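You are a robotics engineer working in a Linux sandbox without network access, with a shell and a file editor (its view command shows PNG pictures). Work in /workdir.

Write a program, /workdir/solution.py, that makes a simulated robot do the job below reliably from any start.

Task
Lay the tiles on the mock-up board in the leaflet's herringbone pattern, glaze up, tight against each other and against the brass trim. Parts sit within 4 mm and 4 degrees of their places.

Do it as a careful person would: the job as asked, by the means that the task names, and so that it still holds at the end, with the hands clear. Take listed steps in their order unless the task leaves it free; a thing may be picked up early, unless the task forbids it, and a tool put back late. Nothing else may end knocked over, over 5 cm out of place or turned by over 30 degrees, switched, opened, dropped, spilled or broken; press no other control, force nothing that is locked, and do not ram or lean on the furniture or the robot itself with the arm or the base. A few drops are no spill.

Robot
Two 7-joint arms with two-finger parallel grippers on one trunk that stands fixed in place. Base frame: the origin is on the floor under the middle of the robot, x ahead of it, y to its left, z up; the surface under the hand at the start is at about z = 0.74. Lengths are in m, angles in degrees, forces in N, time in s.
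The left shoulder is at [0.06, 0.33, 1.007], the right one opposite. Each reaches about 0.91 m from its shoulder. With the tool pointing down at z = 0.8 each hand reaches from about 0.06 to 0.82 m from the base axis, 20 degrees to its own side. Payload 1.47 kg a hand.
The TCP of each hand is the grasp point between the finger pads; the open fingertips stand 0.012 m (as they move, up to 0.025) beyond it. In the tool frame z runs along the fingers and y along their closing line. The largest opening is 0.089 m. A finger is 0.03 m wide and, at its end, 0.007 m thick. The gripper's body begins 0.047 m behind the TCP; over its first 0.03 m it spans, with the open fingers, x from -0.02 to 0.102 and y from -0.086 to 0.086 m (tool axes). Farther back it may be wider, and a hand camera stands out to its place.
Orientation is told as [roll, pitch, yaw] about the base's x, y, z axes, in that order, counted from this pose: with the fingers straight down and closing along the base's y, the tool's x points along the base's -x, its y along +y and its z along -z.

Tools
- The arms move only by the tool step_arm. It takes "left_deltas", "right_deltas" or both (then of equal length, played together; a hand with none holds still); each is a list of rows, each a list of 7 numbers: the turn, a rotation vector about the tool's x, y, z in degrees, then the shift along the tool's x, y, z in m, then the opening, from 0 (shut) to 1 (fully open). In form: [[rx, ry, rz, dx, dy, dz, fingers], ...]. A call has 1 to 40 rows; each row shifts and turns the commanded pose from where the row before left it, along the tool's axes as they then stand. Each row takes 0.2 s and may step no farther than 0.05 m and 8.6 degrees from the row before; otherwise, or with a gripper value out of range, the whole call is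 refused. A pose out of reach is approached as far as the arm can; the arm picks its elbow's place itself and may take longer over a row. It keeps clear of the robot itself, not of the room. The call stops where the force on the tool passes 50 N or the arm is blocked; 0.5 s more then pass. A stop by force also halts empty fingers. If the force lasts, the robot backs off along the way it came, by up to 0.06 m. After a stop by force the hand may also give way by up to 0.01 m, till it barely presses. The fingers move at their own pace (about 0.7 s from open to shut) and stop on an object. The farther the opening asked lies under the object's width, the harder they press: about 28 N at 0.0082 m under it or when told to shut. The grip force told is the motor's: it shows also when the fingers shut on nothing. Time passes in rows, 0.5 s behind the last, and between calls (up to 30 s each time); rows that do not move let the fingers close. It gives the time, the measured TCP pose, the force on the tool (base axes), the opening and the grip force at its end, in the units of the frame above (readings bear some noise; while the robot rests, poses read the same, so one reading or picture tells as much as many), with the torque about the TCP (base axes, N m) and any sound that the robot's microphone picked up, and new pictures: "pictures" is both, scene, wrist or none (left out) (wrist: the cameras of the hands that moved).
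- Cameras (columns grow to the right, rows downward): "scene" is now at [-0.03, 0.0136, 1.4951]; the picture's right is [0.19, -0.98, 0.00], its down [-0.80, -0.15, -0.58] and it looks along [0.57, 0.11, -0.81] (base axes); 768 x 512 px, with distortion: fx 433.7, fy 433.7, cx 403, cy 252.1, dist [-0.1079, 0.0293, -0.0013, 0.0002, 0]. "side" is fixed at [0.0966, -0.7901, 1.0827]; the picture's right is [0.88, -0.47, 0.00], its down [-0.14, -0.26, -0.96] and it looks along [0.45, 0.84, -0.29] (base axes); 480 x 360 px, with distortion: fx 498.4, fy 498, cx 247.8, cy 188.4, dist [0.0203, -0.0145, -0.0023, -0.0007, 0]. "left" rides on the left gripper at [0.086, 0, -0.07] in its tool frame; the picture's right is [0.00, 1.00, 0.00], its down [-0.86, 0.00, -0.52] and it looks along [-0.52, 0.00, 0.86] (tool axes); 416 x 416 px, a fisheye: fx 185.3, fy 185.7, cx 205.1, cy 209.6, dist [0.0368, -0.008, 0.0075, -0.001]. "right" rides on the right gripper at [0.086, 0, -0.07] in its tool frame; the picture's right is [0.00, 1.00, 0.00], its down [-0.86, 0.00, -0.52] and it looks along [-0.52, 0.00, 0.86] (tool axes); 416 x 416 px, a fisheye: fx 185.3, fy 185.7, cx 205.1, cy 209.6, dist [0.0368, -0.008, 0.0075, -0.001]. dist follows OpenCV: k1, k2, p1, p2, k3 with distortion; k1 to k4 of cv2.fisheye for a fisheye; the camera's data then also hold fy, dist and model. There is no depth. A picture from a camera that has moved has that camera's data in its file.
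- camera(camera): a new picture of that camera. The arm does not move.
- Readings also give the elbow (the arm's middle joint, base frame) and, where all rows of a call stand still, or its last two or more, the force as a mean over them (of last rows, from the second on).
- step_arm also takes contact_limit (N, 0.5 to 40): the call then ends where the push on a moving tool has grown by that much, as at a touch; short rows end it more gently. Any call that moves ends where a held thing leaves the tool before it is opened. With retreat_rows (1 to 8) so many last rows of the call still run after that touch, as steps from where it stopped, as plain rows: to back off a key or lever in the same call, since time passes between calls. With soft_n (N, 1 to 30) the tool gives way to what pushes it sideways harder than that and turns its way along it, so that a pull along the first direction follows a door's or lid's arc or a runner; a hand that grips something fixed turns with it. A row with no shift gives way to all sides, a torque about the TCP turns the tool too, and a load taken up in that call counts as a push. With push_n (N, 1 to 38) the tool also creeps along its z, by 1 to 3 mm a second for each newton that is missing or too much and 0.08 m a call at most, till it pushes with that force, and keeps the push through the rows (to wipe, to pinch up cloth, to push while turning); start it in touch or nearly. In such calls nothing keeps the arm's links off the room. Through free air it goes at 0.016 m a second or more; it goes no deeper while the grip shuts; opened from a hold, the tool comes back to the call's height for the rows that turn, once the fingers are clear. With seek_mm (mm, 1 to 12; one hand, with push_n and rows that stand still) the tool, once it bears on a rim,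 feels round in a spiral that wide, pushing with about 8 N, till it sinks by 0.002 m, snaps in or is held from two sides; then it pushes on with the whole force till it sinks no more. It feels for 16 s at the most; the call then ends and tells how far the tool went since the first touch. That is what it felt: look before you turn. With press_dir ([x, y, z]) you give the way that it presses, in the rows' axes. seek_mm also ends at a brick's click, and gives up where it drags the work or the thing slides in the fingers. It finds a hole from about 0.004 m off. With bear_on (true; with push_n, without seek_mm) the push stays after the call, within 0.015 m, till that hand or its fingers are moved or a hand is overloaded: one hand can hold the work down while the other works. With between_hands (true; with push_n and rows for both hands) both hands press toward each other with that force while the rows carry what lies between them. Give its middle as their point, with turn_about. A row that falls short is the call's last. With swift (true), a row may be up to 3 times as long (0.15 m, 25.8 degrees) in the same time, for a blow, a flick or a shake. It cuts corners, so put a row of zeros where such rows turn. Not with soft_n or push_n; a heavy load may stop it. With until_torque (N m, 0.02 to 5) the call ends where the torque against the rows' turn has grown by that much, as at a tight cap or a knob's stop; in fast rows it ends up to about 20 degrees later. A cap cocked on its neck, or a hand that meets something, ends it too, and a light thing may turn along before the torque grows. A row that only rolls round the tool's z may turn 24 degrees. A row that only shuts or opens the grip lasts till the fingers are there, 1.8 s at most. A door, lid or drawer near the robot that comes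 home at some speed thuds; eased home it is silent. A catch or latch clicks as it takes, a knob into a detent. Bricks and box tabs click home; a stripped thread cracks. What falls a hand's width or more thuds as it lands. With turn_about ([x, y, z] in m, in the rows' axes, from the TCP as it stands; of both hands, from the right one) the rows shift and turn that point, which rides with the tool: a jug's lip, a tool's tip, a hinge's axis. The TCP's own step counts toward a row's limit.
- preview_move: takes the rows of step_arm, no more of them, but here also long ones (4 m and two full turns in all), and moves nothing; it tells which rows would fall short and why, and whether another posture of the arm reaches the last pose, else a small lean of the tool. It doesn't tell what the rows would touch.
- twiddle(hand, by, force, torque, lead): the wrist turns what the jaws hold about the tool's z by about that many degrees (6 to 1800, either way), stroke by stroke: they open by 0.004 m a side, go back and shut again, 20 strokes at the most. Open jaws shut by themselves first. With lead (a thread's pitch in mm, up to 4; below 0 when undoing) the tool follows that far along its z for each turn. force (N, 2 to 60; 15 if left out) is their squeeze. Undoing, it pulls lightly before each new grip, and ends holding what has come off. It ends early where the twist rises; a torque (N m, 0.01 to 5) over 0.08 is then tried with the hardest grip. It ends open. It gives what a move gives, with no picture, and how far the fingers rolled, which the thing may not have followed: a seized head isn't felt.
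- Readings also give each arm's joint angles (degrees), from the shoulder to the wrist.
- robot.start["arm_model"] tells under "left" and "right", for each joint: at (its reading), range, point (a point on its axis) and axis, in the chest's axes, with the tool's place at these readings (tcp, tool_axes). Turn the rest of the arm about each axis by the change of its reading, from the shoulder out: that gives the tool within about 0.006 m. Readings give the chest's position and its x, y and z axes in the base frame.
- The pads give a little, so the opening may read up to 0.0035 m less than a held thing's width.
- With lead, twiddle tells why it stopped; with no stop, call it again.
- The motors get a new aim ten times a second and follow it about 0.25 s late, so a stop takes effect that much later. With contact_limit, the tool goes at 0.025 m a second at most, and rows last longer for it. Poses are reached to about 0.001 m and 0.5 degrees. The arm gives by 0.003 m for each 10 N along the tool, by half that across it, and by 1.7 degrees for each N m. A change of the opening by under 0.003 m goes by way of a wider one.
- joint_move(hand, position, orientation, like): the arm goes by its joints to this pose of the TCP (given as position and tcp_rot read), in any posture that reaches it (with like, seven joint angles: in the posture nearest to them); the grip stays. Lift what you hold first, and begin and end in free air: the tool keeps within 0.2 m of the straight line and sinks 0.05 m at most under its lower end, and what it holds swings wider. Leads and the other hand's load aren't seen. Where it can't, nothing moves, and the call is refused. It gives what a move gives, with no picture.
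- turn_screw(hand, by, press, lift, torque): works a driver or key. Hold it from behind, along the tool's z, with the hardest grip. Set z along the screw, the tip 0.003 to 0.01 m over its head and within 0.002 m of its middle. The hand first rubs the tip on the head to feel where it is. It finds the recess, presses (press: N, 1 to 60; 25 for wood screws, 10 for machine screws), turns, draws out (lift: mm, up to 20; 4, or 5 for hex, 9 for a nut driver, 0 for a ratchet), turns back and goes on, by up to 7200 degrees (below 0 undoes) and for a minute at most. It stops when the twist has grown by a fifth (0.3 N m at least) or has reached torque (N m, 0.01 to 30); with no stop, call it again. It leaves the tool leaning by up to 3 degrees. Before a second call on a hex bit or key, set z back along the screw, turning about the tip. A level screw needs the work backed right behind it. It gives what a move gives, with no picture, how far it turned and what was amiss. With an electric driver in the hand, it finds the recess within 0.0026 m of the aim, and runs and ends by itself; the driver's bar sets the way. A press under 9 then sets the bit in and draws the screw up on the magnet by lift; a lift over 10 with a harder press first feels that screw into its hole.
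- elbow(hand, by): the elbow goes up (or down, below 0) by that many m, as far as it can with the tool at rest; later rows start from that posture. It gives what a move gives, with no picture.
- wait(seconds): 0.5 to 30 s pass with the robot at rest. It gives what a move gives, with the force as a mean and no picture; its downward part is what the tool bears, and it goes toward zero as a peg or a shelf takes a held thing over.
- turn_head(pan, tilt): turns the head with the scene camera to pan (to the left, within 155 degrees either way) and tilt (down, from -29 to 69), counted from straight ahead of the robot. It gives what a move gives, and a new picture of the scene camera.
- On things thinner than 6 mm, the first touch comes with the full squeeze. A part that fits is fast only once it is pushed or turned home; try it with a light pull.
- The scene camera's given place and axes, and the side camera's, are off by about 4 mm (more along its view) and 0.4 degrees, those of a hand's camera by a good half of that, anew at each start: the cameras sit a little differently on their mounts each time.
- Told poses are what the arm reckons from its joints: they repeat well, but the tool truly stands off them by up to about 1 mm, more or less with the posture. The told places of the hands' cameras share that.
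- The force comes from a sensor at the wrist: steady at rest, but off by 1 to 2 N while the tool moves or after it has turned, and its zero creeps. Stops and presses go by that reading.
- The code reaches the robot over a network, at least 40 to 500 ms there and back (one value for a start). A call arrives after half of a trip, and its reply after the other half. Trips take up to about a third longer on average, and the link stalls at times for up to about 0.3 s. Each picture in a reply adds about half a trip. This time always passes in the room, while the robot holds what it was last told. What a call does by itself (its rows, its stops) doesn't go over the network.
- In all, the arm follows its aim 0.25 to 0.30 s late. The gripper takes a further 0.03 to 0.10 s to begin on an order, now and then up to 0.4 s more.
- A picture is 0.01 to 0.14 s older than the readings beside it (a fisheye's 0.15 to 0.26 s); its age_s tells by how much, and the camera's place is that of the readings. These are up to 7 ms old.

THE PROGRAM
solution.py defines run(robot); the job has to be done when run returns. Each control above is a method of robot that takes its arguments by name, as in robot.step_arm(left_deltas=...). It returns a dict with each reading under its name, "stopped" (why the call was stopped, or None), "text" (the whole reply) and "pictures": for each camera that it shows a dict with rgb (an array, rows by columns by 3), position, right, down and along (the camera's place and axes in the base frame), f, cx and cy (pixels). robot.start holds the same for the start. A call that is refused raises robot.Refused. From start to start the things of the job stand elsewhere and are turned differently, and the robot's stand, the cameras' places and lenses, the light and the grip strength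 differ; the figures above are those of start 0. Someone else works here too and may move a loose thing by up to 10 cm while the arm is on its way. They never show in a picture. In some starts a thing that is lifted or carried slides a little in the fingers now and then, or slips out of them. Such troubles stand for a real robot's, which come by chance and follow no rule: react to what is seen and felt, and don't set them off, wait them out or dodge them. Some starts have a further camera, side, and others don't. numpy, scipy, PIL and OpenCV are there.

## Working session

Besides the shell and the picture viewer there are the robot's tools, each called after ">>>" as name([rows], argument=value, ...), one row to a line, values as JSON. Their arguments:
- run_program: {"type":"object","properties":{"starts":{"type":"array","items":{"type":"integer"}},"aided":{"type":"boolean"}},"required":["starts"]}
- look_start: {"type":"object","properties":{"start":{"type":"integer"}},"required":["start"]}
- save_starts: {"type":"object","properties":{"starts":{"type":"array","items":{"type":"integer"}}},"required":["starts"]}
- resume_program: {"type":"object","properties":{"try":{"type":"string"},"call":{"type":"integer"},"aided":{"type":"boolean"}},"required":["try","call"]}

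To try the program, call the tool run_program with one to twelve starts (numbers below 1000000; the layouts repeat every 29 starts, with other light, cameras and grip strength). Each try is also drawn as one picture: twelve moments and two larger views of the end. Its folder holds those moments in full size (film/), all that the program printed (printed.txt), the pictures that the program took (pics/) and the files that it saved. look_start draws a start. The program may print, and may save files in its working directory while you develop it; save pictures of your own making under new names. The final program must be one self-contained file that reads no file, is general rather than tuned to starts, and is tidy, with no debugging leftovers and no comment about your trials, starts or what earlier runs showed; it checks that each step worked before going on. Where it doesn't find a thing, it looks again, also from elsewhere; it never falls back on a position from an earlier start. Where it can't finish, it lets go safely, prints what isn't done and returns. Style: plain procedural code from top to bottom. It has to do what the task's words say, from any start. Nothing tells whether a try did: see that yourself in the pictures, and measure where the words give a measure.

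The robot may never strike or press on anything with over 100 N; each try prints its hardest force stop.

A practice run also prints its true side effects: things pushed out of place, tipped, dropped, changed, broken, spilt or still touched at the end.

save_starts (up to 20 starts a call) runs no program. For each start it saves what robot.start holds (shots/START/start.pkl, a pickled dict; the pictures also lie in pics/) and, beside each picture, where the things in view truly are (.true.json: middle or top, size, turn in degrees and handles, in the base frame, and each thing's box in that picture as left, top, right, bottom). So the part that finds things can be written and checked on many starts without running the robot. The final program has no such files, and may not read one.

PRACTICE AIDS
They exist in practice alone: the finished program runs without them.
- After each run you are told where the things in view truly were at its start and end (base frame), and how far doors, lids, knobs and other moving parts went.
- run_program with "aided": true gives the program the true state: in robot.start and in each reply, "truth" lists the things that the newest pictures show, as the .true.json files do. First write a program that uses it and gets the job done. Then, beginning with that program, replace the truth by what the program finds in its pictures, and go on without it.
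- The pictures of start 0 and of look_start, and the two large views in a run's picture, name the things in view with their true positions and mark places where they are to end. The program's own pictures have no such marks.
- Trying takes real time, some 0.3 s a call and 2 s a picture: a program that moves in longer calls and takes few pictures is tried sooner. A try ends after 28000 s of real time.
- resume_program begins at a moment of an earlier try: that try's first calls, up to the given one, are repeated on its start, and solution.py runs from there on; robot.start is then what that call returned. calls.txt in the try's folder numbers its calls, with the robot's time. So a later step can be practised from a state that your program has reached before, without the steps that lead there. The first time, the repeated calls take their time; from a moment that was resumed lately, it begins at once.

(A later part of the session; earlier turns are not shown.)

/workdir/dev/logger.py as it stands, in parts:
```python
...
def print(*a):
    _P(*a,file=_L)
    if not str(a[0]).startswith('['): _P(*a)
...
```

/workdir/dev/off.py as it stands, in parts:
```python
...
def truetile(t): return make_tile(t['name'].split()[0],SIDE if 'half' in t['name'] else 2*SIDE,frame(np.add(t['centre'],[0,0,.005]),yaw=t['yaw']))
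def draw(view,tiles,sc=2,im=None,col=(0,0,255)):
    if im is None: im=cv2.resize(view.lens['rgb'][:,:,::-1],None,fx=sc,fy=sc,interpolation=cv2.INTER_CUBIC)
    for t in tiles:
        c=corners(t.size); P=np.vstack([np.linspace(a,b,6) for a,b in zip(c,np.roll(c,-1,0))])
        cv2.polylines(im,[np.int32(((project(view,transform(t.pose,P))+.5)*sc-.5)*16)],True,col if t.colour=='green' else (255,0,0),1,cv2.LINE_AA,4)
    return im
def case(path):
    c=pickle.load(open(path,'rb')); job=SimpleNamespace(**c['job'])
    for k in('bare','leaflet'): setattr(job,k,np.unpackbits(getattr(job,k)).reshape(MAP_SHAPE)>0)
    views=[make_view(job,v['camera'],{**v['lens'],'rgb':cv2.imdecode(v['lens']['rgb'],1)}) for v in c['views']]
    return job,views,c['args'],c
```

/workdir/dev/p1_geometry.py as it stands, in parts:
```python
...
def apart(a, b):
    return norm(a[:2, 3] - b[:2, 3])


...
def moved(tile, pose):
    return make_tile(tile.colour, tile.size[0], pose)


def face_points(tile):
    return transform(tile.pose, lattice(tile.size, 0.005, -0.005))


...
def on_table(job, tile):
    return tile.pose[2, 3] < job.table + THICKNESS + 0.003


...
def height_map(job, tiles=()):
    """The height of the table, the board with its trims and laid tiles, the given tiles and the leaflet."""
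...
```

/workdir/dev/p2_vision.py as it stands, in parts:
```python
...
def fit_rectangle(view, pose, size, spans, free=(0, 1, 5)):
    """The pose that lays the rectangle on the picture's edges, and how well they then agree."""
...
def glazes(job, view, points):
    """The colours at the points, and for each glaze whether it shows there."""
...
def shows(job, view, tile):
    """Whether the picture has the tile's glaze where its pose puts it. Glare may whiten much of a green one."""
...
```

```bash
cd /workdir; ls runs/009_start6 | grep -v case | head -20; grep -v -e "play:" -e "feel:" -e plan_push runs/009_start6/log.txt | cut -c1-230 | grep -n -B9 -A3 -m3 Setback
```

```text
calls.txt
film
film.png
log.txt
pics
printed.txt
solution.py
61-[454.9] measure_tile: #25 green half tile [0.771, -0.0175, 0.7503] yaw 1.9 tilt 0.0 | true green h d=[0.0, 0.5, 0.3] yaw -179.0 tilt 0 a=0.93 off 1
62-[454.9] carry: left lean 30 open 0.07 spot [0.67  0.211 0.768] cost 3.9
63-[] fit_rectangle: in hand [-0.4  0.  -1.2] 1.4 deg, agree 0.74
64-[469.8] measure_tile: #26 green half tile [0.6708, 0.2115, 0.7683] yaw -0.6 tilt 0.0 | true green h d=[-0.2, 0.5, 0.3] yaw 180.0 tilt 0 a=0.91 off 1 gap [14.4, 14.7, -0.0]
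65-[490.1] measure_tile: #27 green half tile [0.6843, 0.2267, 0.7683] yaw -0.0 tilt 0.0 | true green h d=[-0.7, 0.7, 0.3] yaw 180.0 tilt 0 a=0.92 off 1 gap [0.9, -0.6, -0.0]
66-[495.4] take_stock: laid 9 loose 6 strays []
67-[495.4] choose: white half tile [0.5246, -0.183, 0.7503] yaw 7.4 tilt 0.0 
68-[504.0] measure_tile: #28 white half tile [0.5233, -0.1857, 0.7503] yaw 7.3 tilt 0.0 | true white h d=[-0.7, -1.7, 0.3] yaw -82.0 tilt 0 a=0.95 off 3
69-[504.0] carry: left lean 0 open 0.07 spot [0.67  0.161 0.768] cost 1.5
70:Setback: the fingers did not close on the white half tile
71-[519.4] take_stock: laid 9 loose 6 strays []
72-[519.4] choose: white half tile [0.5755, -0.2661, 0.7503] yaw 0.2 tilt 0.0 
73-[529.1] measure_tile: #29 white half tile [0.5748, -0.2664, 0.7503] yaw 0.4 tilt 0.0 | true white h d=[-0.2, 0.6, 0.3] yaw -90.0 tilt 0 a=0.93 off 1
--
133-[854.5] measure_tile: #70 None
134-[859.4] measure_tile: #71 None
135-[864.1] measure_tile: #72 green half tile [0.484, 0.6739, 0.7647] yaw 6.2 tilt 13.6 | true green b d=[27.8, -2.2, 14.9] yaw -175.0 tilt 0 a=0.99 off 1
136-[866.4] measure_tile: #73 None
137-[870.7] measure_tile: #74 None
138-[875.5] measure_tile: #75 green half tile [0.4838, 0.6738, 0.7646] yaw 6.4 tilt 13.1 | true green b d=[27.7, -2.3, 14.7] yaw -175.0 tilt 0 a=0.98 off 0
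139-[878.0] measure_tile: #76 None
140-[882.4] measure_tile: #77 None
141-[887.5] measure_tile: #78 green half tile [0.4843, 0.6741, 0.7651] yaw 6.3 tilt 13.1 | true green b d=[28.1, -2.0, 15.2] yaw -175.0 tilt 0 a=0.98 off 1
142:Setback: the green half tile is getting no nearer to its place
143-[892.1] take_stock: laid 13 loose 3 strays [] COUNT ['green half tile [0.4843, 0.6741, 0.7651] yaw 6.3 tilt 13.1', 'green half tile [0.4305, 0.6719, 0.7503] yaw 4.5 tilt 0.0', 'green half tile [0.8442, 0.6487, 0.7503] yaw 70.4 til
144-[892.1] choose: green half tile [0.4305, 0.6719, 0.7503] yaw 4.5 tilt 0.0 
145-[898.6] measure_tile: #79 None
146-[904.1] measure_tile: #80 None
147-[909.6] measure_tile: #81 None
148:Setback: the green half tile is not where it was
149-[914.4] take_stock: laid 13 loose 2 strays []
150-[914.4] choose: None
151-[914.4] take_stock: laid 13 loose 2 strays [] COUNT ['green half tile [0.4801, 0.6776, 0.7503] yaw 5.0 tilt 0.0', 'green half tile [0.8461, 0.6502, 0.7503] yaw 70.1 tilt 0.0'] cpu 2.3
```

View /workdir/runs/009_start6/film.png

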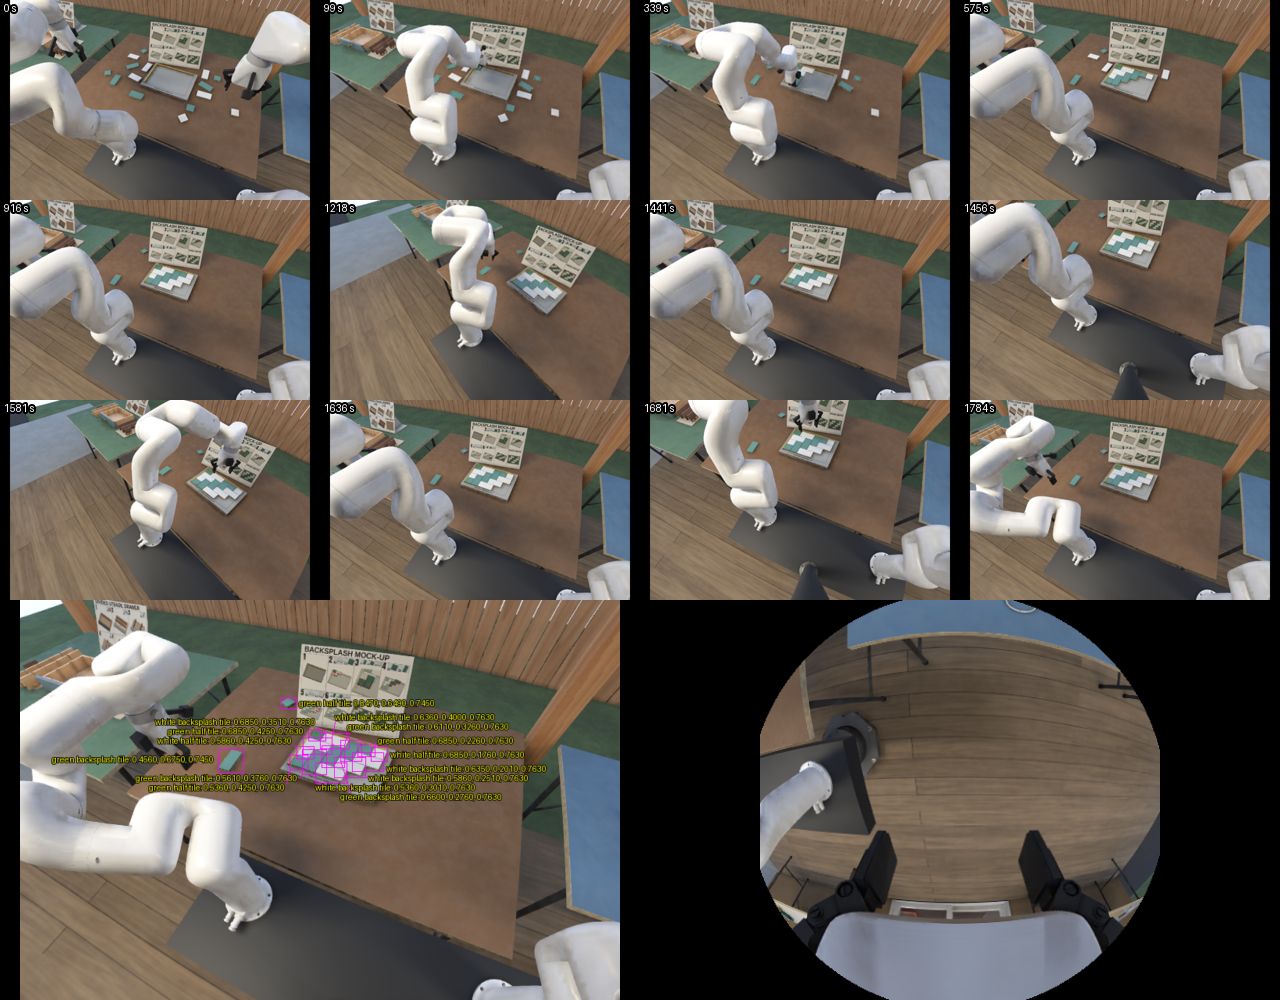

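```bash
cd /workdir; grep -v -e "play:" -e "feel:" -e plan_push runs/009_start6/log.txt | cut -c1-330 | sed -n '1,5p;100,122p'; echo ...; grep -v -e "play:" -e "feel:" -e plan_push runs/009_start6/log.txt | grep -n -B14 -A1 "did not close" | tail -32 | cut -c1-330 | head -18;  grep -n -B9 -m1 "falls short" runs/009_start6/log.txt | cut -c1-260; ls runs/009_start6/case* | wc -l
```

```text
[45.4] calibrate: 7 [0.6101 0.2998 0.7564] -0.05 {'scene': [-1.3, -3.0, -1.5], 'left': [2.3, -2.1, 1.6], 'right': [-0.2, 2.2, 0.5]}
[50.1] calibrate: 7 [0.6102 0.2998 0.7583] -0.05 {'scene': [-1.2, -3.5, -2.7], 'left': [2.3, -1.2, -0.0], 'right': [-0.3, 3.2, -1.1]}
[57.2] take_stock: laid 0 loose 15 strays []
[57.2] choose: green half tile [0.492, 0.7758, 0.7503] yaw 37.8 tilt 0.0 
[62.8] measure_tile: #1 green half tile [0.4936, 0.7792, 0.7503] yaw 36.7 tilt 0.0 | true green h d=[-0.4, 1.2, 0.3] yaw 126.0 tilt 0 a=0.94 off 4
[712.5] measure_tile: #41 white tile [0.5211, 0.2857, 0.7683] yaw 90.0 tilt 0.0 | true white b d=[0.1, -0.3, 0.3] yaw -90.0 tilt 0 a=0.94 off 0 gap [15.1, 15.1, -0.0]
[734.0] measure_tile: #42 white tile [0.5349, 0.3015, 0.7683] yaw 89.9 tilt 0.0 | true white b d=[-1.1, 0.5, 0.3] yaw -90.0 tilt 0 a=0.94 off 2 gap [1.3, -0.7, -0.0]
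[740.1] take_stock: laid 13 loose 2 strays []
[740.1] choose: None
[740.1] take_stock: laid 13 loose 2 strays [] COUNT ['green half tile [0.8459, 0.6502, 0.7503] yaw 68.6 tilt 0.0', 'green half tile [0.4806, 0.6774, 0.7503] yaw 4.4 tilt 0.0']
[740.1] choose: green half tile [0.4806, 0.6774, 0.7503] yaw 4.4 tilt 0.0 
[749.4] measure_tile: #43 None
[753.8] measure_tile: #44 None
[758.8] measure_tile: #45 green half tile [0.4849, 0.6732, 0.7687] yaw 6.6 tilt 16.0 | true green b d=[28.7, -3.2, 18.9] yaw -175.0 tilt 0 a=0.97 off 6
[761.3] measure_tile: #46 None
[765.8] measure_tile: #47 None
[771.0] measure_tile: #48 green half tile [0.481, 0.6774, 0.7503] yaw 4.8 tilt 0.0 | true green b d=[25.0, 2.4, 0.3] yaw -175.0 tilt 0 a=0.80 off 6
[772.7] measure_tile: #49 None
[777.0] measure_tile: #50 None
[782.0] measure_tile: #51 green half tile [0.4849, 0.6736, 0.7693] yaw 6.5 tilt 16.0 | true green b d=[28.7, -2.8, 19.5] yaw -175.0 tilt 0 a=0.97 off 5
[784.4] measure_tile: #52 None
[788.8] measure_tile: #53 None
[793.8] measure_tile: #54 green half tile [0.4834, 0.6748, 0.7612] yaw 6.0 tilt 11.3 | true green b d=[27.3, -1.1, 11.3] yaw -175.0 tilt 0 a=0.98 off 2
[796.2] measure_tile: #55 None
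[800.6] measure_tile: #56 None
[805.5] measure_tile: #57 green half tile [0.4831, 0.6748, 0.7636] yaw 5.9 tilt 12.0 | true green b d=[27.1, -1.2, 13.7] yaw -175.0 tilt 0 a=0.99 off 0
[808.0] measure_tile: #58 None
[812.3] measure_tile: #59 None
...
62-[454.9] carry: left lean 30 open 0.07 spot [0.67  0.211 0.768] cost 3.9
63-[] fit_rectangle: in hand [-0.4  0.  -1.2] 1.4 deg, agree 0.74
64-[469.8] measure_tile: #26 green half tile [0.6708, 0.2115, 0.7683] yaw -0.6 tilt 0.0 | true green h d=[-0.2, 0.5, 0.3] yaw 180.0 tilt 0 a=0.91 off 1 gap [14.4, 14.7, -0.0]
65-[490.1] measure_tile: #27 green half tile [0.6843, 0.2267, 0.7683] yaw -0.0 tilt 0.0 | true green h d=[-0.7, 0.7, 0.3] yaw 180.0 tilt 0 a=0.92 off 1 gap [0.9, -0.6, -0.0]
66-[495.4] take_stock: laid 9 loose 6 strays []
67-[495.4] choose: white half tile [0.5246, -0.183, 0.7503] yaw 7.4 tilt 0.0 
68-[504.0] measure_tile: #28 white half tile [0.5233, -0.1857, 0.7503] yaw 7.3 tilt 0.0 | true white h d=[-0.7, -1.7, 0.3] yaw -82.0 tilt 0 a=0.95 off 3
69-[504.0] carry: left lean 0 open 0.07 spot [0.67  0.161 0.768] cost 1.5
70:Setback: the fingers did not close on the white half tile
71-[519.4] take_stock: laid 9 loose 6 strays []
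--
295-[1440.2] choose: None
296-[1440.2] take_stock: laid 13 loose 4 strays [] COUNT ['green half tile [0.483, 0.675, 0.7609] yaw 6.0 tilt 11.1', 'green half tile [0.8433, 0.6484, 0.7503] yaw 70.9 tilt 0.0', 'green half tile [0.4303, 0.6718, 0.7503] yaw 5.5 tilt 0.0', 'white half tile [0.2344, -0.4247, 0.7503] yaw 74.4 tilt 0.0']
297-[1440.2] choose: None
298-[1459.8] take_stock: laid 13 loose 4 strays [] COUNT ['green half tile [0.483, 0.675, 0.7609] yaw 6.0 tilt 11.1', 'green half tile [0.8433, 0.6484, 0.7503] yaw 70.9 tilt 0.0', 'white half tile [0.2344, -0.4247, 0.7503] yaw 74.4 tilt 0.0', 'green half tile [0.433, 0.6741, 0.7503] yaw 2.7 tilt 0.0']
299-[1459.8] choose: None
300-[1463.5] take_stock: laid 13 loose 4 strays [] COUNT ['green half tile [0.483, 0.675, 0.7609] yaw 6.0 tilt 11.1', 'white half tile [0.2344, -0.4247, 0.7503] yaw 74.4 tilt 0.0', 'green half tile [0.8473, 0.6491, 0.7503] yaw 69.6 tilt 0.0', 'green half tile [0.4318, 0.6732, 0.7503] yaw 4.9 tilt 0.0']
301-[1463.5] choose: None
1018-[1729.3] take_stock: laid 13 loose 6 strays ['white half tile [0.5367, 0.4277, 0.7683] yaw 0.7 tilt 0.0'] COUNT ['green half tile [0.483, 0.675, 0.7609] yaw 6.0 tilt 11.1', 'white half tile [0.5886, 0.4254, 0.7783] yaw 1.0 tilt 0.0', 'white half tile [0.5
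1019-[1729.3] choose: white half tile [0.5367, 0.4277, 0.7683] yaw 0.7 tilt 0.0 ASIDE
1020-[1736.8] play:    l n=13 [0.5293, 0.4284, 0.8617] e=[-0.8, 2.1, 0.4] F=[-0.2, 0.7, 0.0] w=0.0695 f=0.1 q=[-8, 4, -3, 134, 176, 3, -176] [0.253, -0.0] PIC  
1021-[1736.8] measure_tile: #220 None cpu 2.1
1022-[1741.8] play:    l n=11 [0.5171, 0.4232, 0.8779] e=[-0.0, -0.5, -0.4] F=[0.2, 0.4, 0.1] w=0.0887 f=0.0 q=[-30, 36, 30, 86, 161, -63, -105] [0.408, 60.0] PIC  
1023-[1741.8] measure_tile: #221 None cpu 2.5
1024-[1747.9] play:    l n=16 [0.5159, 0.423, 0.8776] e=[-1.2, -0.7, -0.7] F=[0.3, 0.3, 0.3] w=0.0887 f=0.1 q=[-55, 77, 96, 94, 103, -95, -175] [0.408, -60.0] PIC   NOTE ['left hand out of reach, approached as far as the arm can: row 14 (row 14: joint 6, 7 at 
1025-[1748.8] play:    l n=3 [0.5161, 0.4231, 0.8779] e=[-1.0, -0.6, -0.4] F=[0.0, 0.5, -0.1] w=0.0887 f=0.1 q=[-55, 77, 96, 94, 103, -95, -176] [0.408, -60.0] PIC   NOTE ['left hand out of reach, approached as far as the arm can: row 1 (row 1: joint 6, 7 at i
1026-[1749.7] play:    l n=3 [0.5154, 0.4219, 0.8778] e=[-1.7, -1.8, -0.5] F=[0.1, 0.2, -0.1] w=0.0887 f=0.0 q=[-55, 77, 96, 94, 104, -95, -176] [0.408, -60.0] PIC   NOTE ['left hand out of reach, approached as far as the arm can: row 1 (row 1: joint 6, 7 at i
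1027:Setback: the left hand falls short of its goal
221
```

```bash
cd /workdir; grep -v -e "play:" -e "feel:" -e plan_push runs/009_start6/log.txt | sed -n '270,400p' | grep -v -e "choose: None" | sed -e 's/COUNT.*//' | cut -c1-190 | uniq | head -90
```

```text
[1373.7] measure_tile: #185 None
[1379.1] measure_tile: #186 green half tile [0.4845, 0.6733, 0.7685] yaw 6.7 tilt 15.7 | true green b d=[28.3, -3.1, 18.6] yaw -175.0 tilt 0 a=0.98 off 6
[1382.4] measure_tile: #187 None
[1386.4] measure_tile: #188 None
[1391.7] measure_tile: #189 green half tile [0.4834, 0.6747, 0.7626] yaw 6.1 tilt 10.7 | true green b d=[27.4, -1.2, 12.7] yaw -175.0 tilt 0 a=0.96 off 2
[1395.0] measure_tile: #190 None
[1398.7] measure_tile: #191 None
[1404.0] measure_tile: #192 green half tile [0.4838, 0.6744, 0.7625] yaw 6.1 tilt 11.8 | true green b d=[27.7, -1.6, 12.6] yaw -175.0 tilt 0 a=0.98 off 0
[1407.3] measure_tile: #193 None
[1411.1] measure_tile: #194 None
[1416.3] measure_tile: #195 green half tile [0.483, 0.675, 0.7609] yaw 6.0 tilt 11.1 | true green b d=[27.0, -0.9, 11.0] yaw -175.0 tilt 0 a=0.98 off 1
Setback: the green half tile is getting no nearer to its place
[1420.8] take_stock: laid 13 loose 3 strays [] 
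[1420.8] choose: green half tile [0.4306, 0.6718, 0.7503] yaw 4.3 tilt 0.0 
[1426.2] measure_tile: #196 None
[1430.2] measure_tile: #197 None
[1435.5] measure_tile: #198 None
Setback: the green half tile is not where it was
[1440.2] take_stock: laid 13 loose 3 strays [] 
[1440.2] take_stock: laid 13 loose 4 strays [] 
[1459.8] take_stock: laid 13 loose 4 strays [] 
[1463.5] take_stock: laid 13 loose 4 strays [] 
[1467.7] take_stock: laid 13 loose 4 strays [] 
[1470.5] take_stock: laid 13 loose 5 strays ['white half tile [0.5581, 0.3834, 0.7683] yaw 43.0 tilt 0.0', 'white half tile [0.5382, 0.4262, 0.7683] yaw 5.5 tilt 0.0'] 
[1470.5] choose: white half tile [0.5581, 0.3834, 0.7683] yaw 43.0 tilt 0.0 ASIDE
[1472.6] measure_tile: #199 white half tile [0.5871, 0.4251, 0.7783] yaw 0.1 tilt 0.0 | true white h d=[1.1, 0.1, 10.3] yaw -90.0 tilt 0 a=0.93 off 51
[1475.8] measure_tile: #200 white half tile [0.5902, 0.4272, 0.7783] yaw 0.2 tilt 0.0 | true white h d=[4.2, 2.2, 10.3] yaw -90.0 tilt 0 a=0.94 off 4
[1475.8] carry: left lean 0 open 0.07 spot [0.63 0.54 0.75] cost 8.6
Setback: the fingers did not close on the white half tile
[1488.4] take_stock: laid 13 loose 5 strays ['white half tile [0.5382, 0.4262, 0.7683] yaw 5.5 tilt 0.0', 'white half tile [0.5902, 0.4272, 0.7783] yaw 0.2 tilt 0.0'] 
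[1488.4] choose: white half tile [0.5902, 0.4272, 0.7783] yaw 0.2 tilt 0.0 ASIDE
[1495.1] measure_tile: #201 white half tile [0.5857, 0.4203, 0.7783] yaw 3.1 tilt 0.0 | true white h d=[-0.3, -4.7, 10.3] yaw -90.0 tilt 0 a=0.68 off 8 cpu 2.2
[1495.1] carry: left lean 0 open 0.07 spot [0.42 0.39 0.75] cost 8.6
Setback: the fingers did not close on the white half tile
[1509.8] take_stock: laid 13 loose 5 strays ['white half tile [0.5382, 0.4262, 0.7683] yaw 5.5 tilt 0.0', 'white half tile [0.5857, 0.4203, 0.7783] yaw 3.1 tilt 0.0'] 
[1509.8] choose: white half tile [0.5382, 0.4262, 0.7683] yaw 5.5 tilt 0.0 ASIDE
[1516.2] measure_tile: #202 None
[1521.0] measure_tile: #203 None cpu 2.1
[1527.0] measure_tile: #204 None
Setback: the white half tile is not where it was
[1533.0] take_stock: laid 13 loose 4 strays ['white half tile [0.5857, 0.4203, 0.7783] yaw 3.1 tilt 0.0'] 
[1533.0] choose: white half tile [0.5857, 0.4203, 0.7783] yaw 3.1 tilt 0.0 ASIDE
[1540.2] measure_tile: #205 white half tile [0.5891, 0.4257, 0.7783] yaw -2.7 tilt 0.0 | true white h d=[3.1, 0.7, 10.3] yaw -90.0 tilt 0 a=0.75 off 6
[1540.2] drag: left lean 15 open 0.07 spot [0.619 0.424 0.778] cost 30.3
Setback: the fingertips did not find the white half tile
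[1551.5] take_stock: laid 13 loose 4 strays ['white half tile [0.5891, 0.4257, 0.7783] yaw -2.7 tilt 0.0'] 
[1551.5] choose: white half tile [0.5891, 0.4257, 0.7783] yaw -2.7 tilt 0.0 ASIDE
[1558.0] measure_tile: #206 white half tile [0.5886, 0.4254, 0.7783] yaw 1.0 tilt 0.0 | true white h d=[2.6, 0.4, 10.3] yaw -90.0 tilt 0 a=0.72 off 1
[1558.0] drag: left lean 15 open 0.07 spot [0.619 0.426 0.778] cost 30.3
Setback: the fingertips did not find the white half tile
[1569.3] take_stock: laid 13 loose 4 strays [] 
[1579.2] laid_tile: green half tile gap [0.3, -0.6] 0.1 a=0.86
[1579.2] laid_tile: white tile gap [0.2, -0.5] 0.1 a=0.98
[1579.2] laid_tile: white tile gap [0.2, -0.2] 0.3 a=1.00
[1579.2] laid_tile: white half tile gap [0.3, -0.4] 0.1 a=1.00
[1579.2] laid_tile: green half tile gap [0.6, -2.0] 0.1 a=0.90
[1579.2] laid_tile: green tile gap [-0.8, -1.7] 0.8 a=0.84
[1579.2] laid_tile: green tile gap [-1.6, -1.3] 0.8 a=0.67
[1579.2] laid_tile: green tile gap [1.6, -0.0] 1.5 a=0.78
[1579.2] laid_tile: green half tile gap [-0.1, -0.7] 0.1 a=0.83
[1579.2] laid_tile: white half tile gap [0.0, 0.6] 0.0 a=0.99
[1579.2] laid_tile: white tile gap [0.5, -0.1] 0.7 a=1.00
[1579.2] laid_tile: white tile gap [0.6, -0.0] 0.6 a=0.99
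[1579.2] laid_tile: white tile gap [0.3, -0.2] 0.1 a=0.99
[1579.2] take_stock: laid 13 loose 4 strays [] 
[1579.2] take_stock: laid 13 loose 5 strays [] 
[1597.5] take_stock: laid 13 loose 5 strays [] 
[1600.3] take_stock: laid 13 loose 5 strays [] 
[1604.0] take_stock: laid 13 loose 5 strays [] 
[1606.8] take_stock: laid 13 loose 6 strays ['white half tile [0.5579, 0.3766, 0.7683] yaw 2.1 tilt 0.0', 'white half tile [0.5376, 0.4259, 0.7683] yaw -2.8 tilt 0.0'] 
[1606.8] choose: white half tile [0.5579, 0.3766, 0.7683] yaw 2.1 tilt 0.0 ASIDE
[1608.9] measure_tile: #207 white half tile [0.5398, 0.3275, 0.7783] yaw 0.1 tilt 0.0 | true white b d=[3.8, 26.5, 10.3] yaw -90.0 tilt 0 a=0.59 off 52
[1613.0] measure_tile: #208 white half tile [0.5238, 0.3747, 0.7783] yaw 91.6 tilt 0.0 | true green b d=[-37.2, -1.3, 10.3] yaw 0.0 tilt 0 a=0.69 off 50
[1616.0] measure_tile: #209 None cpu 2.1
[1620.7] measure_tile: #210 None cpu 2.2
[1626.8] measure_tile: #211 None cpu 2.2
Setback: the white half tile is not where it was
[1634.6] take_stock: laid 13 loose 5 strays ['white half tile [0.5376, 0.4259, 0.7683] yaw -2.8 tilt 0.0'] 
[1634.6] choose: white half tile [0.5376, 0.4259, 0.7683] yaw -2.8 tilt 0.0 ASIDE
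[1641.0] measure_tile: #212 None
[1645.6] measure_tile: #213 None
[1651.5] measure_tile: #214 None cpu 2.0
Setback: the white half tile is not where it was
[1657.8] take_stock: laid 13 loose 4 strays [] 
[1667.5] laid_tile: green half tile gap [0.3, -1.1] 0.4 a=0.89
[1667.5] laid_tile: white tile gap [0.2, -1.0] 0.0 a=1.00
[1667.5] laid_tile: white tile gap [0.2, -0.7] 0.2 a=1.00
[1667.5] laid_tile: white half tile gap [0.3, -0.8] 0.1 a=0.99
[1667.5] laid_tile: green half tile gap [0.1, -1.2] 1.1 a=0.80
[1667.5] laid_tile: green tile gap [-0.9, -0.9] 0.3 a=0.82
```

```bash
cd /workdir; cat > dev/t20.py <<'E'
exec(open('/workdir/dev/off.py').read())
ims=[]
for n in (43,44,45):
    job,views,args,c=case(f'runs/009_start6/case{n:03d}.pkl'); ims.append(views[0].lens['rgb'][:,:,::-1])
h=height_map(job,job.loose); m=np.dstack([job.bare*80,job.bare*80+np.clip((h-.74)*6000,0,170),job.leaflet*200]).astype(np.uint8)[::-1,::-1]
m=cv2.resize(m,(1248,686))
cv2.imwrite('pics/z.png',np.vstack([np.hstack(ims),m]))
E
python3 dev/t20.py; grep -n "turn_head" runs/009_start6/calls.txt | sed -n 14,22p; ls runs/009_start6/pics | grep scene.png | head -24 | tr '\n' ' '
```

```text
249:249 627.0 s turn_head
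269:269 675.8 s turn_head
297:297 741.2 s turn_head
298:298 744.5 s turn_head
337:337 893.5 s turn_head
343:343 915.5 s turn_head
344:344 919.0 s turn_head
383:383 1070.8 s turn_head
389:389 1092.7 s turn_head
000_scene.png 004_scene.png 025_scene.png 052_scene.png 078_scene.png 102_scene.png 125_scene.png 148_scene.png 170_scene.png 193_scene.png 215_scene.png 236_scene.png 246_scene.png 267_scene.png 289_scene.png 310_scene.png 339_scene.png 340_scene.png 382_scene.png 388_scene.png 389_scene.png 430_scene.png 436_scene.png 437_scene.png 
```

View /workdir/pics/z.png

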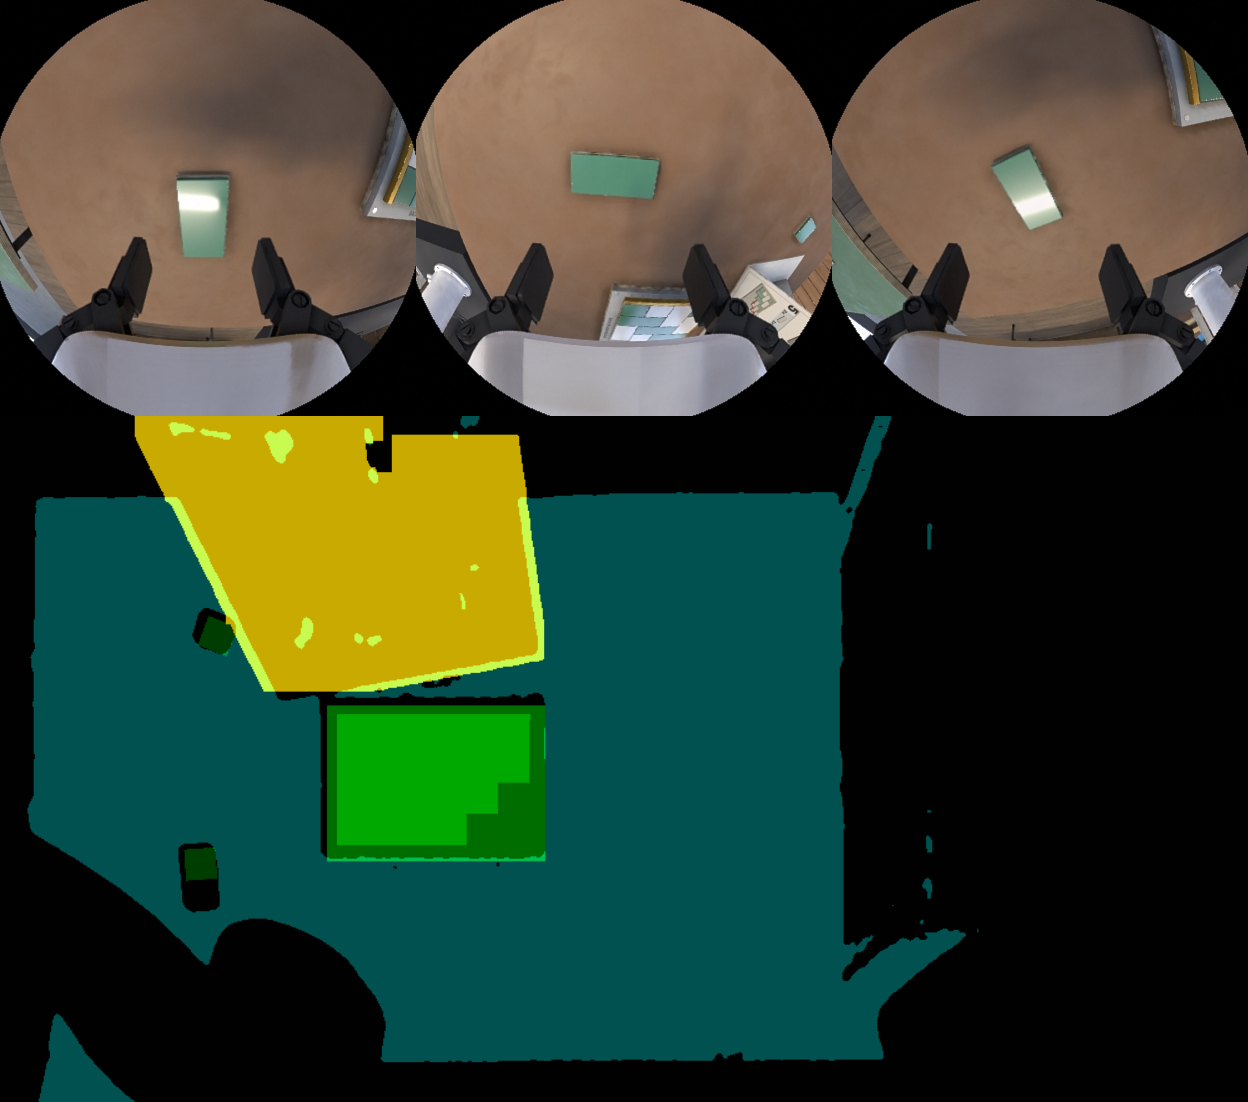

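```bash
cd /workdir; cat > dev/sb.sh <<'E'
# usage: sb.sh run before after
grep -v -e "play:" -e plan_push -e laid_tile -e "dir \[-0.0, -0.0, -1.0\] left .* False" runs/$1/log.txt | sed -e 's/COUNT.*/COUNT/' -e 's/measure_tile/M/' -e 's/fit_rectangle: //' | cut -c1-200 | grep -B${2:-6} -A${3:-2} Setback
E
bash dev/sb.sh 009_start34 16 6; echo =====; bash dev/sb.sh 009_start9 9 3
```

```text
[] in hand [-1.2 -0.  -0.2] 3.7 deg, agree 0.65
[323.4] feel:   dir [-0.0, -0.0, -1.0] left -4.1 True
[326.8] M: #15 green half tile [0.5699, 0.1098, 0.7679] yaw 90.2 tilt 0.0 | true green h d=[-0.1, 0.8, -0.1] yaw 90.0 tilt 0 a=0.87 off 1 gap [15.9, 16.0, 0.0]
[336.9] feel:   dir [0.0, 1.0, 0.0] left -0.6 True
[348.4] feel:   dir [1.0, -0.0, 0.0] left -1.3 True
[351.8] M: #16 green half tile [0.588, 0.1254, 0.7679] yaw 0.0 tilt 0.0 | true green h d=[1.0, 0.4, -0.1] yaw 90.0 tilt 0 a=0.84 off 2 gap [-2.2, 0.4, 0.0]
[359.4] take_stock: laid 5 loose 10 strays []
[359.4] choose: green tile [0.3188, 0.1838, 0.7499] yaw 63.3 tilt 0.0 
[367.9] M: #17 green tile [0.319, 0.1842, 0.7499] yaw 64.2 tilt 0.0 | true green b d=[-0.0, 1.2, -0.1] yaw -116.0 tilt 0 a=0.86 off 0
[367.9] carry: left lean 0 open 0.07 spot [0.596 0.061 0.768] cost 1.9
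[] in hand [-3.3  0.  -0.3] 1.4 deg, agree 0.83
[383.3] feel:   dir [-0.0, -0.0, -1.0] left -3.3 True
[386.5] M: #18 green tile [0.5942, 0.0609, 0.7679] yaw -179.8 tilt 0.0 | true green b d=[0.2, -0.1, -0.1] yaw 0.0 tilt 0 a=0.78 off 1 gap [16.4, 15.2, 0.0]
[396.3] feel:   dir [1.0, -0.0, 0.0] left -1.4 True
[407.6] feel:   dir [0.0, 1.0, 0.0] left -0.9 True
[411.0] M: #19 green tile [0.6132, 0.076, 0.7727] yaw -0.6 tilt 5.9 | true green b d=[2.7, -0.0, 4.8] yaw 0.0 tilt 0 a=0.84 off 3 gap [-2.6, 0.1, -4.8] cpu 2.9
Setback: the green tile did not go home
[420.4] take_stock: laid 5 loose 10 strays ['green tile [0.6132, 0.076, 0.7727] yaw -0.6 tilt 5.9']
[420.4] choose: green tile [0.6132, 0.076, 0.7727] yaw -0.6 tilt 5.9 
[428.6] M: #20 green tile [0.6108, 0.0765, 0.7679] yaw 0.3 tilt 0.0 | true green b d=[-0.2, 0.5, -0.1] yaw 0.0 tilt 0 a=0.91 off 2 gap [-0.2, -0.4, 0.0]
[436.1] take_stock: laid 6 loose 9 strays []
[448.3] choose: green tile [0.5108, 0.4154, 0.7499] yaw 31.5 tilt 0.0 
[451.7] M: #21 green tile [0.5109, 0.4159, 0.7499] yaw 31.7 tilt 0.0 | true green b d=[-0.1, 0.9, -0.1] yaw 32.0 tilt 0 a=0.94 off 1
=====
[226.4] M: #11 white half tile [0.5719, 0.2122, 0.7675] yaw 89.2 tilt 0.0 | true white h d=[0.9, -0.8, -0.5] yaw -90.0 tilt 0 a=0.88 off 1 gap [14.5, 13.6, 0.0]
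[232.9] feel:   dir [1.0, -0.0, 0.0] left -0.2 True
[242.9] feel:   dir [0.0, 1.0, 0.0] left -0.1 True
[245.7] M: #12 white half tile [0.5861, 0.2255, 0.7675] yaw 0.2 tilt 0.0 | true white h d=[1.1, -0.5, -0.5] yaw -90.0 tilt 0 a=0.95 off 0 gap [0.4, 0.2, 0.0]
[252.7] take_stock: laid 4 loose 11 strays []
[252.7] choose: green half tile [0.5994, 0.4901, 0.7495] yaw 0.8 tilt 0.0 
[258.7] M: #13 green half tile [0.5969, 0.4891, 0.7495] yaw 0.4 tilt 0.0 | true green h d=[-0.1, 0.1, -0.5] yaw -180.0 tilt 0 a=0.95 off 3
[258.7] carry: left lean 0 open 0.07 spot [0.522 0.211 0.768] cost 1.1
[267.6] M: #14 green half tile [0.596, 0.489, 0.7495] yaw 1.7 tilt 0.0 | true green h d=[1.0, 0.0, -0.5] yaw -178.0 tilt 0 a=0.96 off 76
Setback: the green half tile slipped out of the fingers
[272.7] take_stock: laid 4 loose 11 strays []
[272.7] choose: green half tile [0.3391, -0.192, 0.7495] yaw 27.2 tilt 0.0 
[285.4] M: #15 green half tile [0.3385, -0.1937, 0.7495] yaw 27.8 tilt 0.0 | true green h d=[-0.5, -0.7, -0.5] yaw -152.0 tilt 0 a=0.85 off 2
[285.4] carry: left lean 0 open 0.07 spot [0.522 0.211 0.768] cost 1.5
Setback: the fingers did not close on the green half tile
[305.3] take_stock: laid 4 loose 11 strays []
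[305.3] choose: green half tile [0.2688, -0.2032, 0.7495] yaw 25.5 tilt 0.0 
[320.7] M: #16 green half tile [0.2681, -0.2044, 0.7495] yaw 25.2 tilt 0.0 | true green h d=[-0.9, -0.4, -0.5] yaw -155.0 tilt 0 a=0.90 off 1
[320.7] carry: left lean 0 open 0.07 spot [0.522 0.211 0.768] cost 1.5
[] in hand [-2.5  0.  -0.9] 6.3 deg, agree 0.75
[334.0] feel:   dir [-0.0, -0.0, -1.0] left -3.0 True
[336.7] M: #17 green half tile [0.5241, 0.2099, 0.7675] yaw 89.7 tilt 0.0 | true green h d=[1.1, -1.1, -0.5] yaw -90.0 tilt 0 a=0.91 off 3 gap [12.6, 16.0, 0.0]
[345.6] feel:   dir [0.0, 1.0, 0.0] left -0.6 True
[355.1] feel:   dir [1.0, -0.0, 0.0] left -0.1 True
[357.9] M: #18 green half tile [0.5355, 0.2281, 0.7739] yaw 0.7 tilt 4.9 | true green h d=[-0.3, 3.5, 5.9] yaw -90.0 tilt 0 a=0.97 off 3 gap [1.3, -2.2, -6.4]
Setback: the green half tile did not go home
[364.9] take_stock: laid 4 loose 11 strays ['green half tile [0.5355, 0.2281, 0.7739] yaw 0.7 tilt 4.9']
[364.9] choose: green half tile [0.5355, 0.2281, 0.7739] yaw 0.7 tilt 4.9 
[371.6] M: #19 green half tile [0.5364, 0.2255, 0.7675] yaw -0.3 tilt 0.0 | true green h d=[0.4, 0.5, -0.5] yaw -90.0 tilt 0 a=0.90 off 3 gap [0.4, 0.4, 0.0]
--
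[600.7] choose: white half tile [0.3238, -0.0992, 0.7495] yaw 79.2 tilt 0.0 
[608.0] M: #33 white half tile [0.3254, -0.0993, 0.7495] yaw 78.2 tilt 0.0 | true white h d=[1.4, 1.7, -0.5] yaw 78.0 tilt 0 a=0.96 off 2
[608.0] carry: right lean 0 open 0.07 spot [ 0.67  -0.038  0.768] cost 1.3
[] in hand [-4.4  0.  -2.1] 2.7 deg, agree 0.52
[620.8] feel:   dir [-0.0, -0.0, -1.0] left -4.1 True
[623.4] M: #34 white half tile [0.6705, -0.0392, 0.7675] yaw 89.4 tilt 0.0 | true white h d=[0.5, -0.2, -0.5] yaw 90.0 tilt 0 a=0.96 off 1 gap [14.8, 16.3, 0.0]
[632.3] feel:   dir [0.0, 1.0, 0.0] left -0.5 True
[642.0] feel:   dir [1.0, -0.0, 0.0] left -0.7 True
[644.8] M: #35 white half tile [0.7423, -0.1152, 0.7595] yaw 43.7 tilt 0.0 | true white b d=[-22.7, -7.2, 9.5] yaw -136.0 tilt 0 a=0.65 off 108
Setback: the white half tile did not go home
[651.6] take_stock: laid 9 loose 7 strays ['white half tile [0.7423, -0.1152, 0.7595] yaw 43.7 tilt 0.0', 'white half tile [0.6852, -0.0227, 0.7675] yaw -0.3 tilt 0.0'] COUNT
[651.6] choose: white half tile [0.6852, -0.0227, 0.7675] yaw -0.3 tilt 0.0 
[658.8] M: #36 white half tile [0.6867, -0.0239, 0.7675] yaw -0.1 tilt 0.0 | true white h d=[1.7, -0.9, -0.5] yaw 90.0 tilt 0 a=0.94 off 2 gap [-1.4, 0.9, 0.0]
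[665.8] take_stock: laid 10 loose 6 strays ['white half tile [0.7423, -0.1152, 0.7595] yaw 43.7 tilt 0.0'] COUNT
[665.8] choose: white half tile [0.7423, -0.1152, 0.7595] yaw 43.7 tilt 0.0 ASIDE
[674.4] M: #37 white half tile [0.6836, -0.0257, 0.7775] yaw -0.3 tilt 0.0 | true white h d=[-1.4, -2.7, 9.5] yaw 90.0 tilt 0 a=0.71 off 107 gap [-48.0, 27.6, -10.0]
[679.0] M: #38 white half tile [0.6864, -0.0208, 0.7775] yaw -0.3 tilt 0.0 | true white h d=[1.4, 2.2, 9.5] yaw 90.0 tilt 0 a=0.60 off 6 gap [-50.8, 22.6, -10.0]
[679.0] carry: right lean 0 open 0.07 spot [ 0.66 -0.15  0.75] cost 9.0
Setback: the fingers did not close on the white half tile
[693.1] take_stock: laid 10 loose 6 strays ['white half tile [0.6864, -0.0208, 0.7775] yaw -0.3 tilt 0.0'] COUNT
[693.1] choose: white half tile [0.6864, -0.0208, 0.7775] yaw -0.3 tilt 0.0 ASIDE
[700.5] M: #39 white half tile [0.6873, -0.0197, 0.7775] yaw -0.2 tilt 0.0 | true white h d=[2.3, 3.3, 9.5] yaw 90.0 tilt 0 a=0.74 off 1 gap [-51.7, 21.5, -10.0]
[700.5] carry: right lean 0 open 0.07 spot [ 0.66 -0.15  0.75] cost 9.1
Setback: the fingers did not close on the white half tile
[715.6] take_stock: laid 10 loose 6 strays ['white half tile [0.6873, -0.0197, 0.7775] yaw -0.2 tilt 0.0'] COUNT
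[715.6] choose: white half tile [0.6873, -0.0197, 0.7775] yaw -0.2 tilt 0.0 ASIDE
[723.4] M: #40 white half tile [0.6889, -0.0243, 0.7775] yaw -0.2 tilt 0.0 | true white h d=[3.9, -1.3, 9.5] yaw 90.0 tilt 0 a=0.63 off 5 gap [-53.3, 26.2, -10.0]
[723.4] drag: left lean 15 open 0.07 spot [0.694 0.005 0.777] cost 30.3
Setback: the fingertips did not find the white half tile
[737.2] take_stock: laid 10 loose 6 strays ['white half tile [0.6889, -0.0243, 0.7775] yaw -0.2 tilt 0.0'] COUNT
[737.2] choose: white half tile [0.6889, -0.0243, 0.7775] yaw -0.2 tilt 0.0 ASIDE
[745.1] M: #41 white half tile [0.6884, -0.0237, 0.7775] yaw -0.1 tilt 0.0 | true white h d=[3.4, -0.7, 9.5] yaw 90.0 tilt 0 a=0.63 off 1 gap [-52.8, 25.6, -10.0]
[745.1] drag: left lean 15 open 0.07 spot [0.703 0.002 0.777] cost 30.3
Setback: the fingertips did not find the white half tile
[759.1] take_stock: laid 10 loose 6 strays [] COUNT
[769.4] choose: white tile [0.5322, -0.1771, 0.7495] yaw 42.6 tilt 0.0 
[772.0] M: #42 white tile [0.5335, -0.1775, 0.7495] yaw 43.4 tilt 0.0 | true white b d=[0.5, 0.5, -0.5] yaw -136.0 tilt 0 a=0.91 off 1
--
[964.2] M: #55 green half tile [0.5379, 0.0244, 0.7675] yaw 0.1 tilt 0.0 | true green h d=[1.9, -1.6, -0.5] yaw 90.0 tilt 0 a=0.86 off 3 gap [-1.6, 2.6, 0.0]
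[971.8] feel:   dir [0.0, 1.0, 0.0] left -0.5 True
[980.5] feel:   dir [1.0, -0.0, 0.0] left -0.3 True
[983.3] M: #56 green half tile [0.5381, 0.0246, 0.7675] yaw 0.6 tilt 0.0 | true green h d=[2.1, -1.4, -0.5] yaw 90.0 tilt 0 a=0.78 off 3 gap [-1.8, 2.5, 0.0]
[990.2] take_stock: laid 14 loose 2 strays [] COUNT
[990.2] choose: green tile [0.6655, 0.5028, 0.7495] yaw 89.9 tilt 0.0 
[997.1] M: #57 green tile [0.663, 0.5012, 0.7495] yaw 90.6 tilt 0.0 | true green b d=[1.0, -0.8, -0.5] yaw -90.0 tilt 0 a=0.84 off 3
[997.1] carry: left lean 0 open 0.07 spot [ 0.546 -0.038  0.768] cost 2.7
[1013.8] M: #58 green tile [0.5605, 0.0203, 0.7775] yaw 6.7 tilt 0.0 | true green b d=[0.5, 0.3, -0.5] yaw -173.0 tilt 0 a=0.91 off 20 gap [0.6, -43.0, -10.0] cpu 2.5
Setback: the green tile slipped out of the fingers
[1023.1] take_stock: laid 14 loose 2 strays ['green tile [0.5605, 0.0203, 0.7775] yaw 6.7 tilt 0.0'] COUNT
[1023.1] choose: green tile [0.5605, 0.0203, 0.7775] yaw 6.7 tilt 0.0 
[1031.5] M: #59 green tile [0.5603, 0.0203, 0.7775] yaw 7.1 tilt 0.0 | true green b d=[0.3, 0.3, -0.5] yaw -173.0 tilt 0 a=0.91 off 0 gap [0.9, -43.0, -10.0]
```

```bash
cd /workdir; cat > dev/t21.py <<'E'
exec(open('/workdir/dev/off.py').read())
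ims=[];A=[]
for f in sorted(glob.glob('runs/009*/case*.pkl')):
    if 'start6' in f and int(f[-7:-4])>42: continue
    job,views,(e,),c=case(f); v=views[0]
    T=[truetile(t) for t in c['truth'] if 'tile' in t['name']]; t=min(T,key=lambda t:apart(t.pose,e.pose))
    pose,a=fit_rectangle(v,e.pose,e.face,(7,4,3)); r=moved(e,pose); s=shows(job,v,r)
    err=(pose[:3,3]-t.pose[:3,3])*1e3
    A.append((e.colour=='green',on_table(job,e),a,*err))
    if a<0.72 or not s or norm(err)>3:
        col,g=glazes(job,v,face_points(r))
        print(f[5:],e.name,'a %.2f'%a,s,'g %.2f w %.2f'%(g['green'].mean(),g['white'].mean()),err.round(1),'exp off %.0f'%(apart(t.pose,e.pose)*1e3))
        if apart(t.pose,e.pose)<.01:
            im=draw(v,[r],1)[60:360,58:358].copy(); cv2.putText(im,f[9:],(3,14),0,.5,(0,255,255)); ims.append(im)
ims+= [ims[0]*0]*(-len(ims)%4)
cv2.imwrite('pics/z.png',np.vstack([np.hstack(ims[i:i+4]) for i in range(0,len(ims),4)]))
A=np.array(A)
for g in(0,1):
  for t in (0,1):
    B=A[(A[:,0]==g)&(A[:,1]==t)]; print(g,t,len(B),np.percentile(B[:,2],[0,5,25,50]),np.percentile(norm(B[:,3:5],axis=1),[50,90]))
E
python3 dev/t21.py; cat runs/009*/log.txt | grep -o "q=\[.*\] \[[0-9.]*," | tr -d 'q=[],' | awk '{print int($6/10)*10}' | sort -n | uniq -c | tr '\n' ' '
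```

```text
009_start3/case015.pkl green half tile a 0.70 True g 1.00 w 0.00 [ 0.5 -0.5  0.1] exp off 1
009_start34/case003.pkl green half tile a 0.30 True g 0.78 w 0.00 [ 1.1 -8.6 -0.1] exp off 15
009_start34/case019.pkl green tile a 0.55 True g 0.33 w 0.33 [-0.   1.  -0.1] exp off 0
009_start34/case020.pkl green tile a 0.62 True g 0.62 w 0.12 [2.6 0.1 4.8] exp off 2
009_start34/case023.pkl green tile a 0.68 True g 0.43 w 0.27 [-0.1  0.6 -0.1] exp off 0
009_start7/case015.pkl green half tile a 0.68 True g 1.00 w 0.00 [-0.6 -2.4  0.2] exp off 1
009_start7/case028.pkl white half tile a 0.95 True g 0.00 w 1.00 [ 0.8 -2.9  0.2] exp off 0
009_start7/case034.pkl white tile a 0.89 True g 0.00 w 1.00 [ 1.1 -3.2  0.2] exp off 1
009_start8/case014.pkl green half tile a 0.04 False g 0.00 w 0.00 [ 3.8 81.2 -0.1] exp off 77
009_start8/case028.pkl green half tile a 0.59 True g 1.00 w 0.00 [ 0.6  0.3 -0.1] exp off 0
009_start8/case036.pkl white tile a 0.94 True g 0.00 w 1.00 [-2.5  4.3 -0.1] exp off 0
009_start8/case045.pkl green half tile a 0.06 False g 0.00 w 0.00 [18.6 67.3 -0.1] exp off 71
009_start9/case004.pkl white tile a 0.97 True g 0.00 w 1.00 [-1.  -3.2 -0.5] exp off 1
009_start9/case014.pkl green half tile a 0.00 False g 0.00 w 0.00 [-18.7 -73.7  -0.5] exp off 76
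009_start9/case018.pkl green half tile a 0.67 True g 1.00 w 0.00 [ 0.1  0.1 -0.5] exp off 1
009_start9/case019.pkl green half tile a 0.73 True g 0.48 w 0.25 [ 2.9 -0.5  5.7] exp off 3
009_start9/case028.pkl green tile a 0.24 True g 0.29 w 0.18 [  0.6 -15.1  -0.5] exp off 18
009_start9/case035.pkl white half tile a 0.92 False g 0.00 w 0.00 [ 0.9  0.1 -0.5] exp off 0
009_start9/case037.pkl white half tile a 0.33 True g 0.00 w 1.00 [-21.4 -11.2   9.5] exp off 24
009_start9/case038.pkl white half tile a 0.60 True g 0.00 w 0.96 [1.4 2.3 9.5] exp off 3
009_start9/case039.pkl white half tile a 0.74 True g 0.00 w 0.95 [2.3 3.3 9.5] exp off 3
009_start9/case040.pkl white half tile a 0.63 True g 0.00 w 1.00 [ 3.9 -1.3  9.5] exp off 4
009_start9/case041.pkl white half tile a 0.63 True g 0.00 w 1.00 [ 3.4 -0.7  9.5] exp off 4
009_start9/case046.pkl white tile a 0.88 False g 0.00 w 0.00 [ 1.1  0.7 -0.5] exp off 0
009_start9/case048.pkl white tile a 0.95 False g 0.00 w 0.00 [-0.   1.1 -0.5] exp off 1
009_start9/case050.pkl white tile a 0.97 True g 0.00 w 1.00 [-0.6 -3.6 -0.5] exp off 2
009_start9/case058.pkl green tile a 0.17 True g 0.52 w 0.05 [ -6.8  -8.8 -28.5] exp off 19
009_start9/case061.pkl green tile a 0.70 True g 1.00 w 0.00 [ 1.5 -1.1 -0.5] exp off 0
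0 0 92 [0.3288 0.7491 0.9233 0.9449] [0.9671 1.9617]
0 1 54 [0.737  0.8853 0.9153 0.9286] [1.1742 2.3457]
1 0 98 [0.2419 0.66   0.7988 0.8716] [0.7739 2.0711]
1 1 55 [0.     0.1404 0.8245 0.8747] [1.1417 2.6058]
     42 -90       1 -60       1 -20       3 -10      34 0      19 10     105 20     151 30     415 40     669 50     424 60     245 70      61 80       7 90       4 100       1 120 
```

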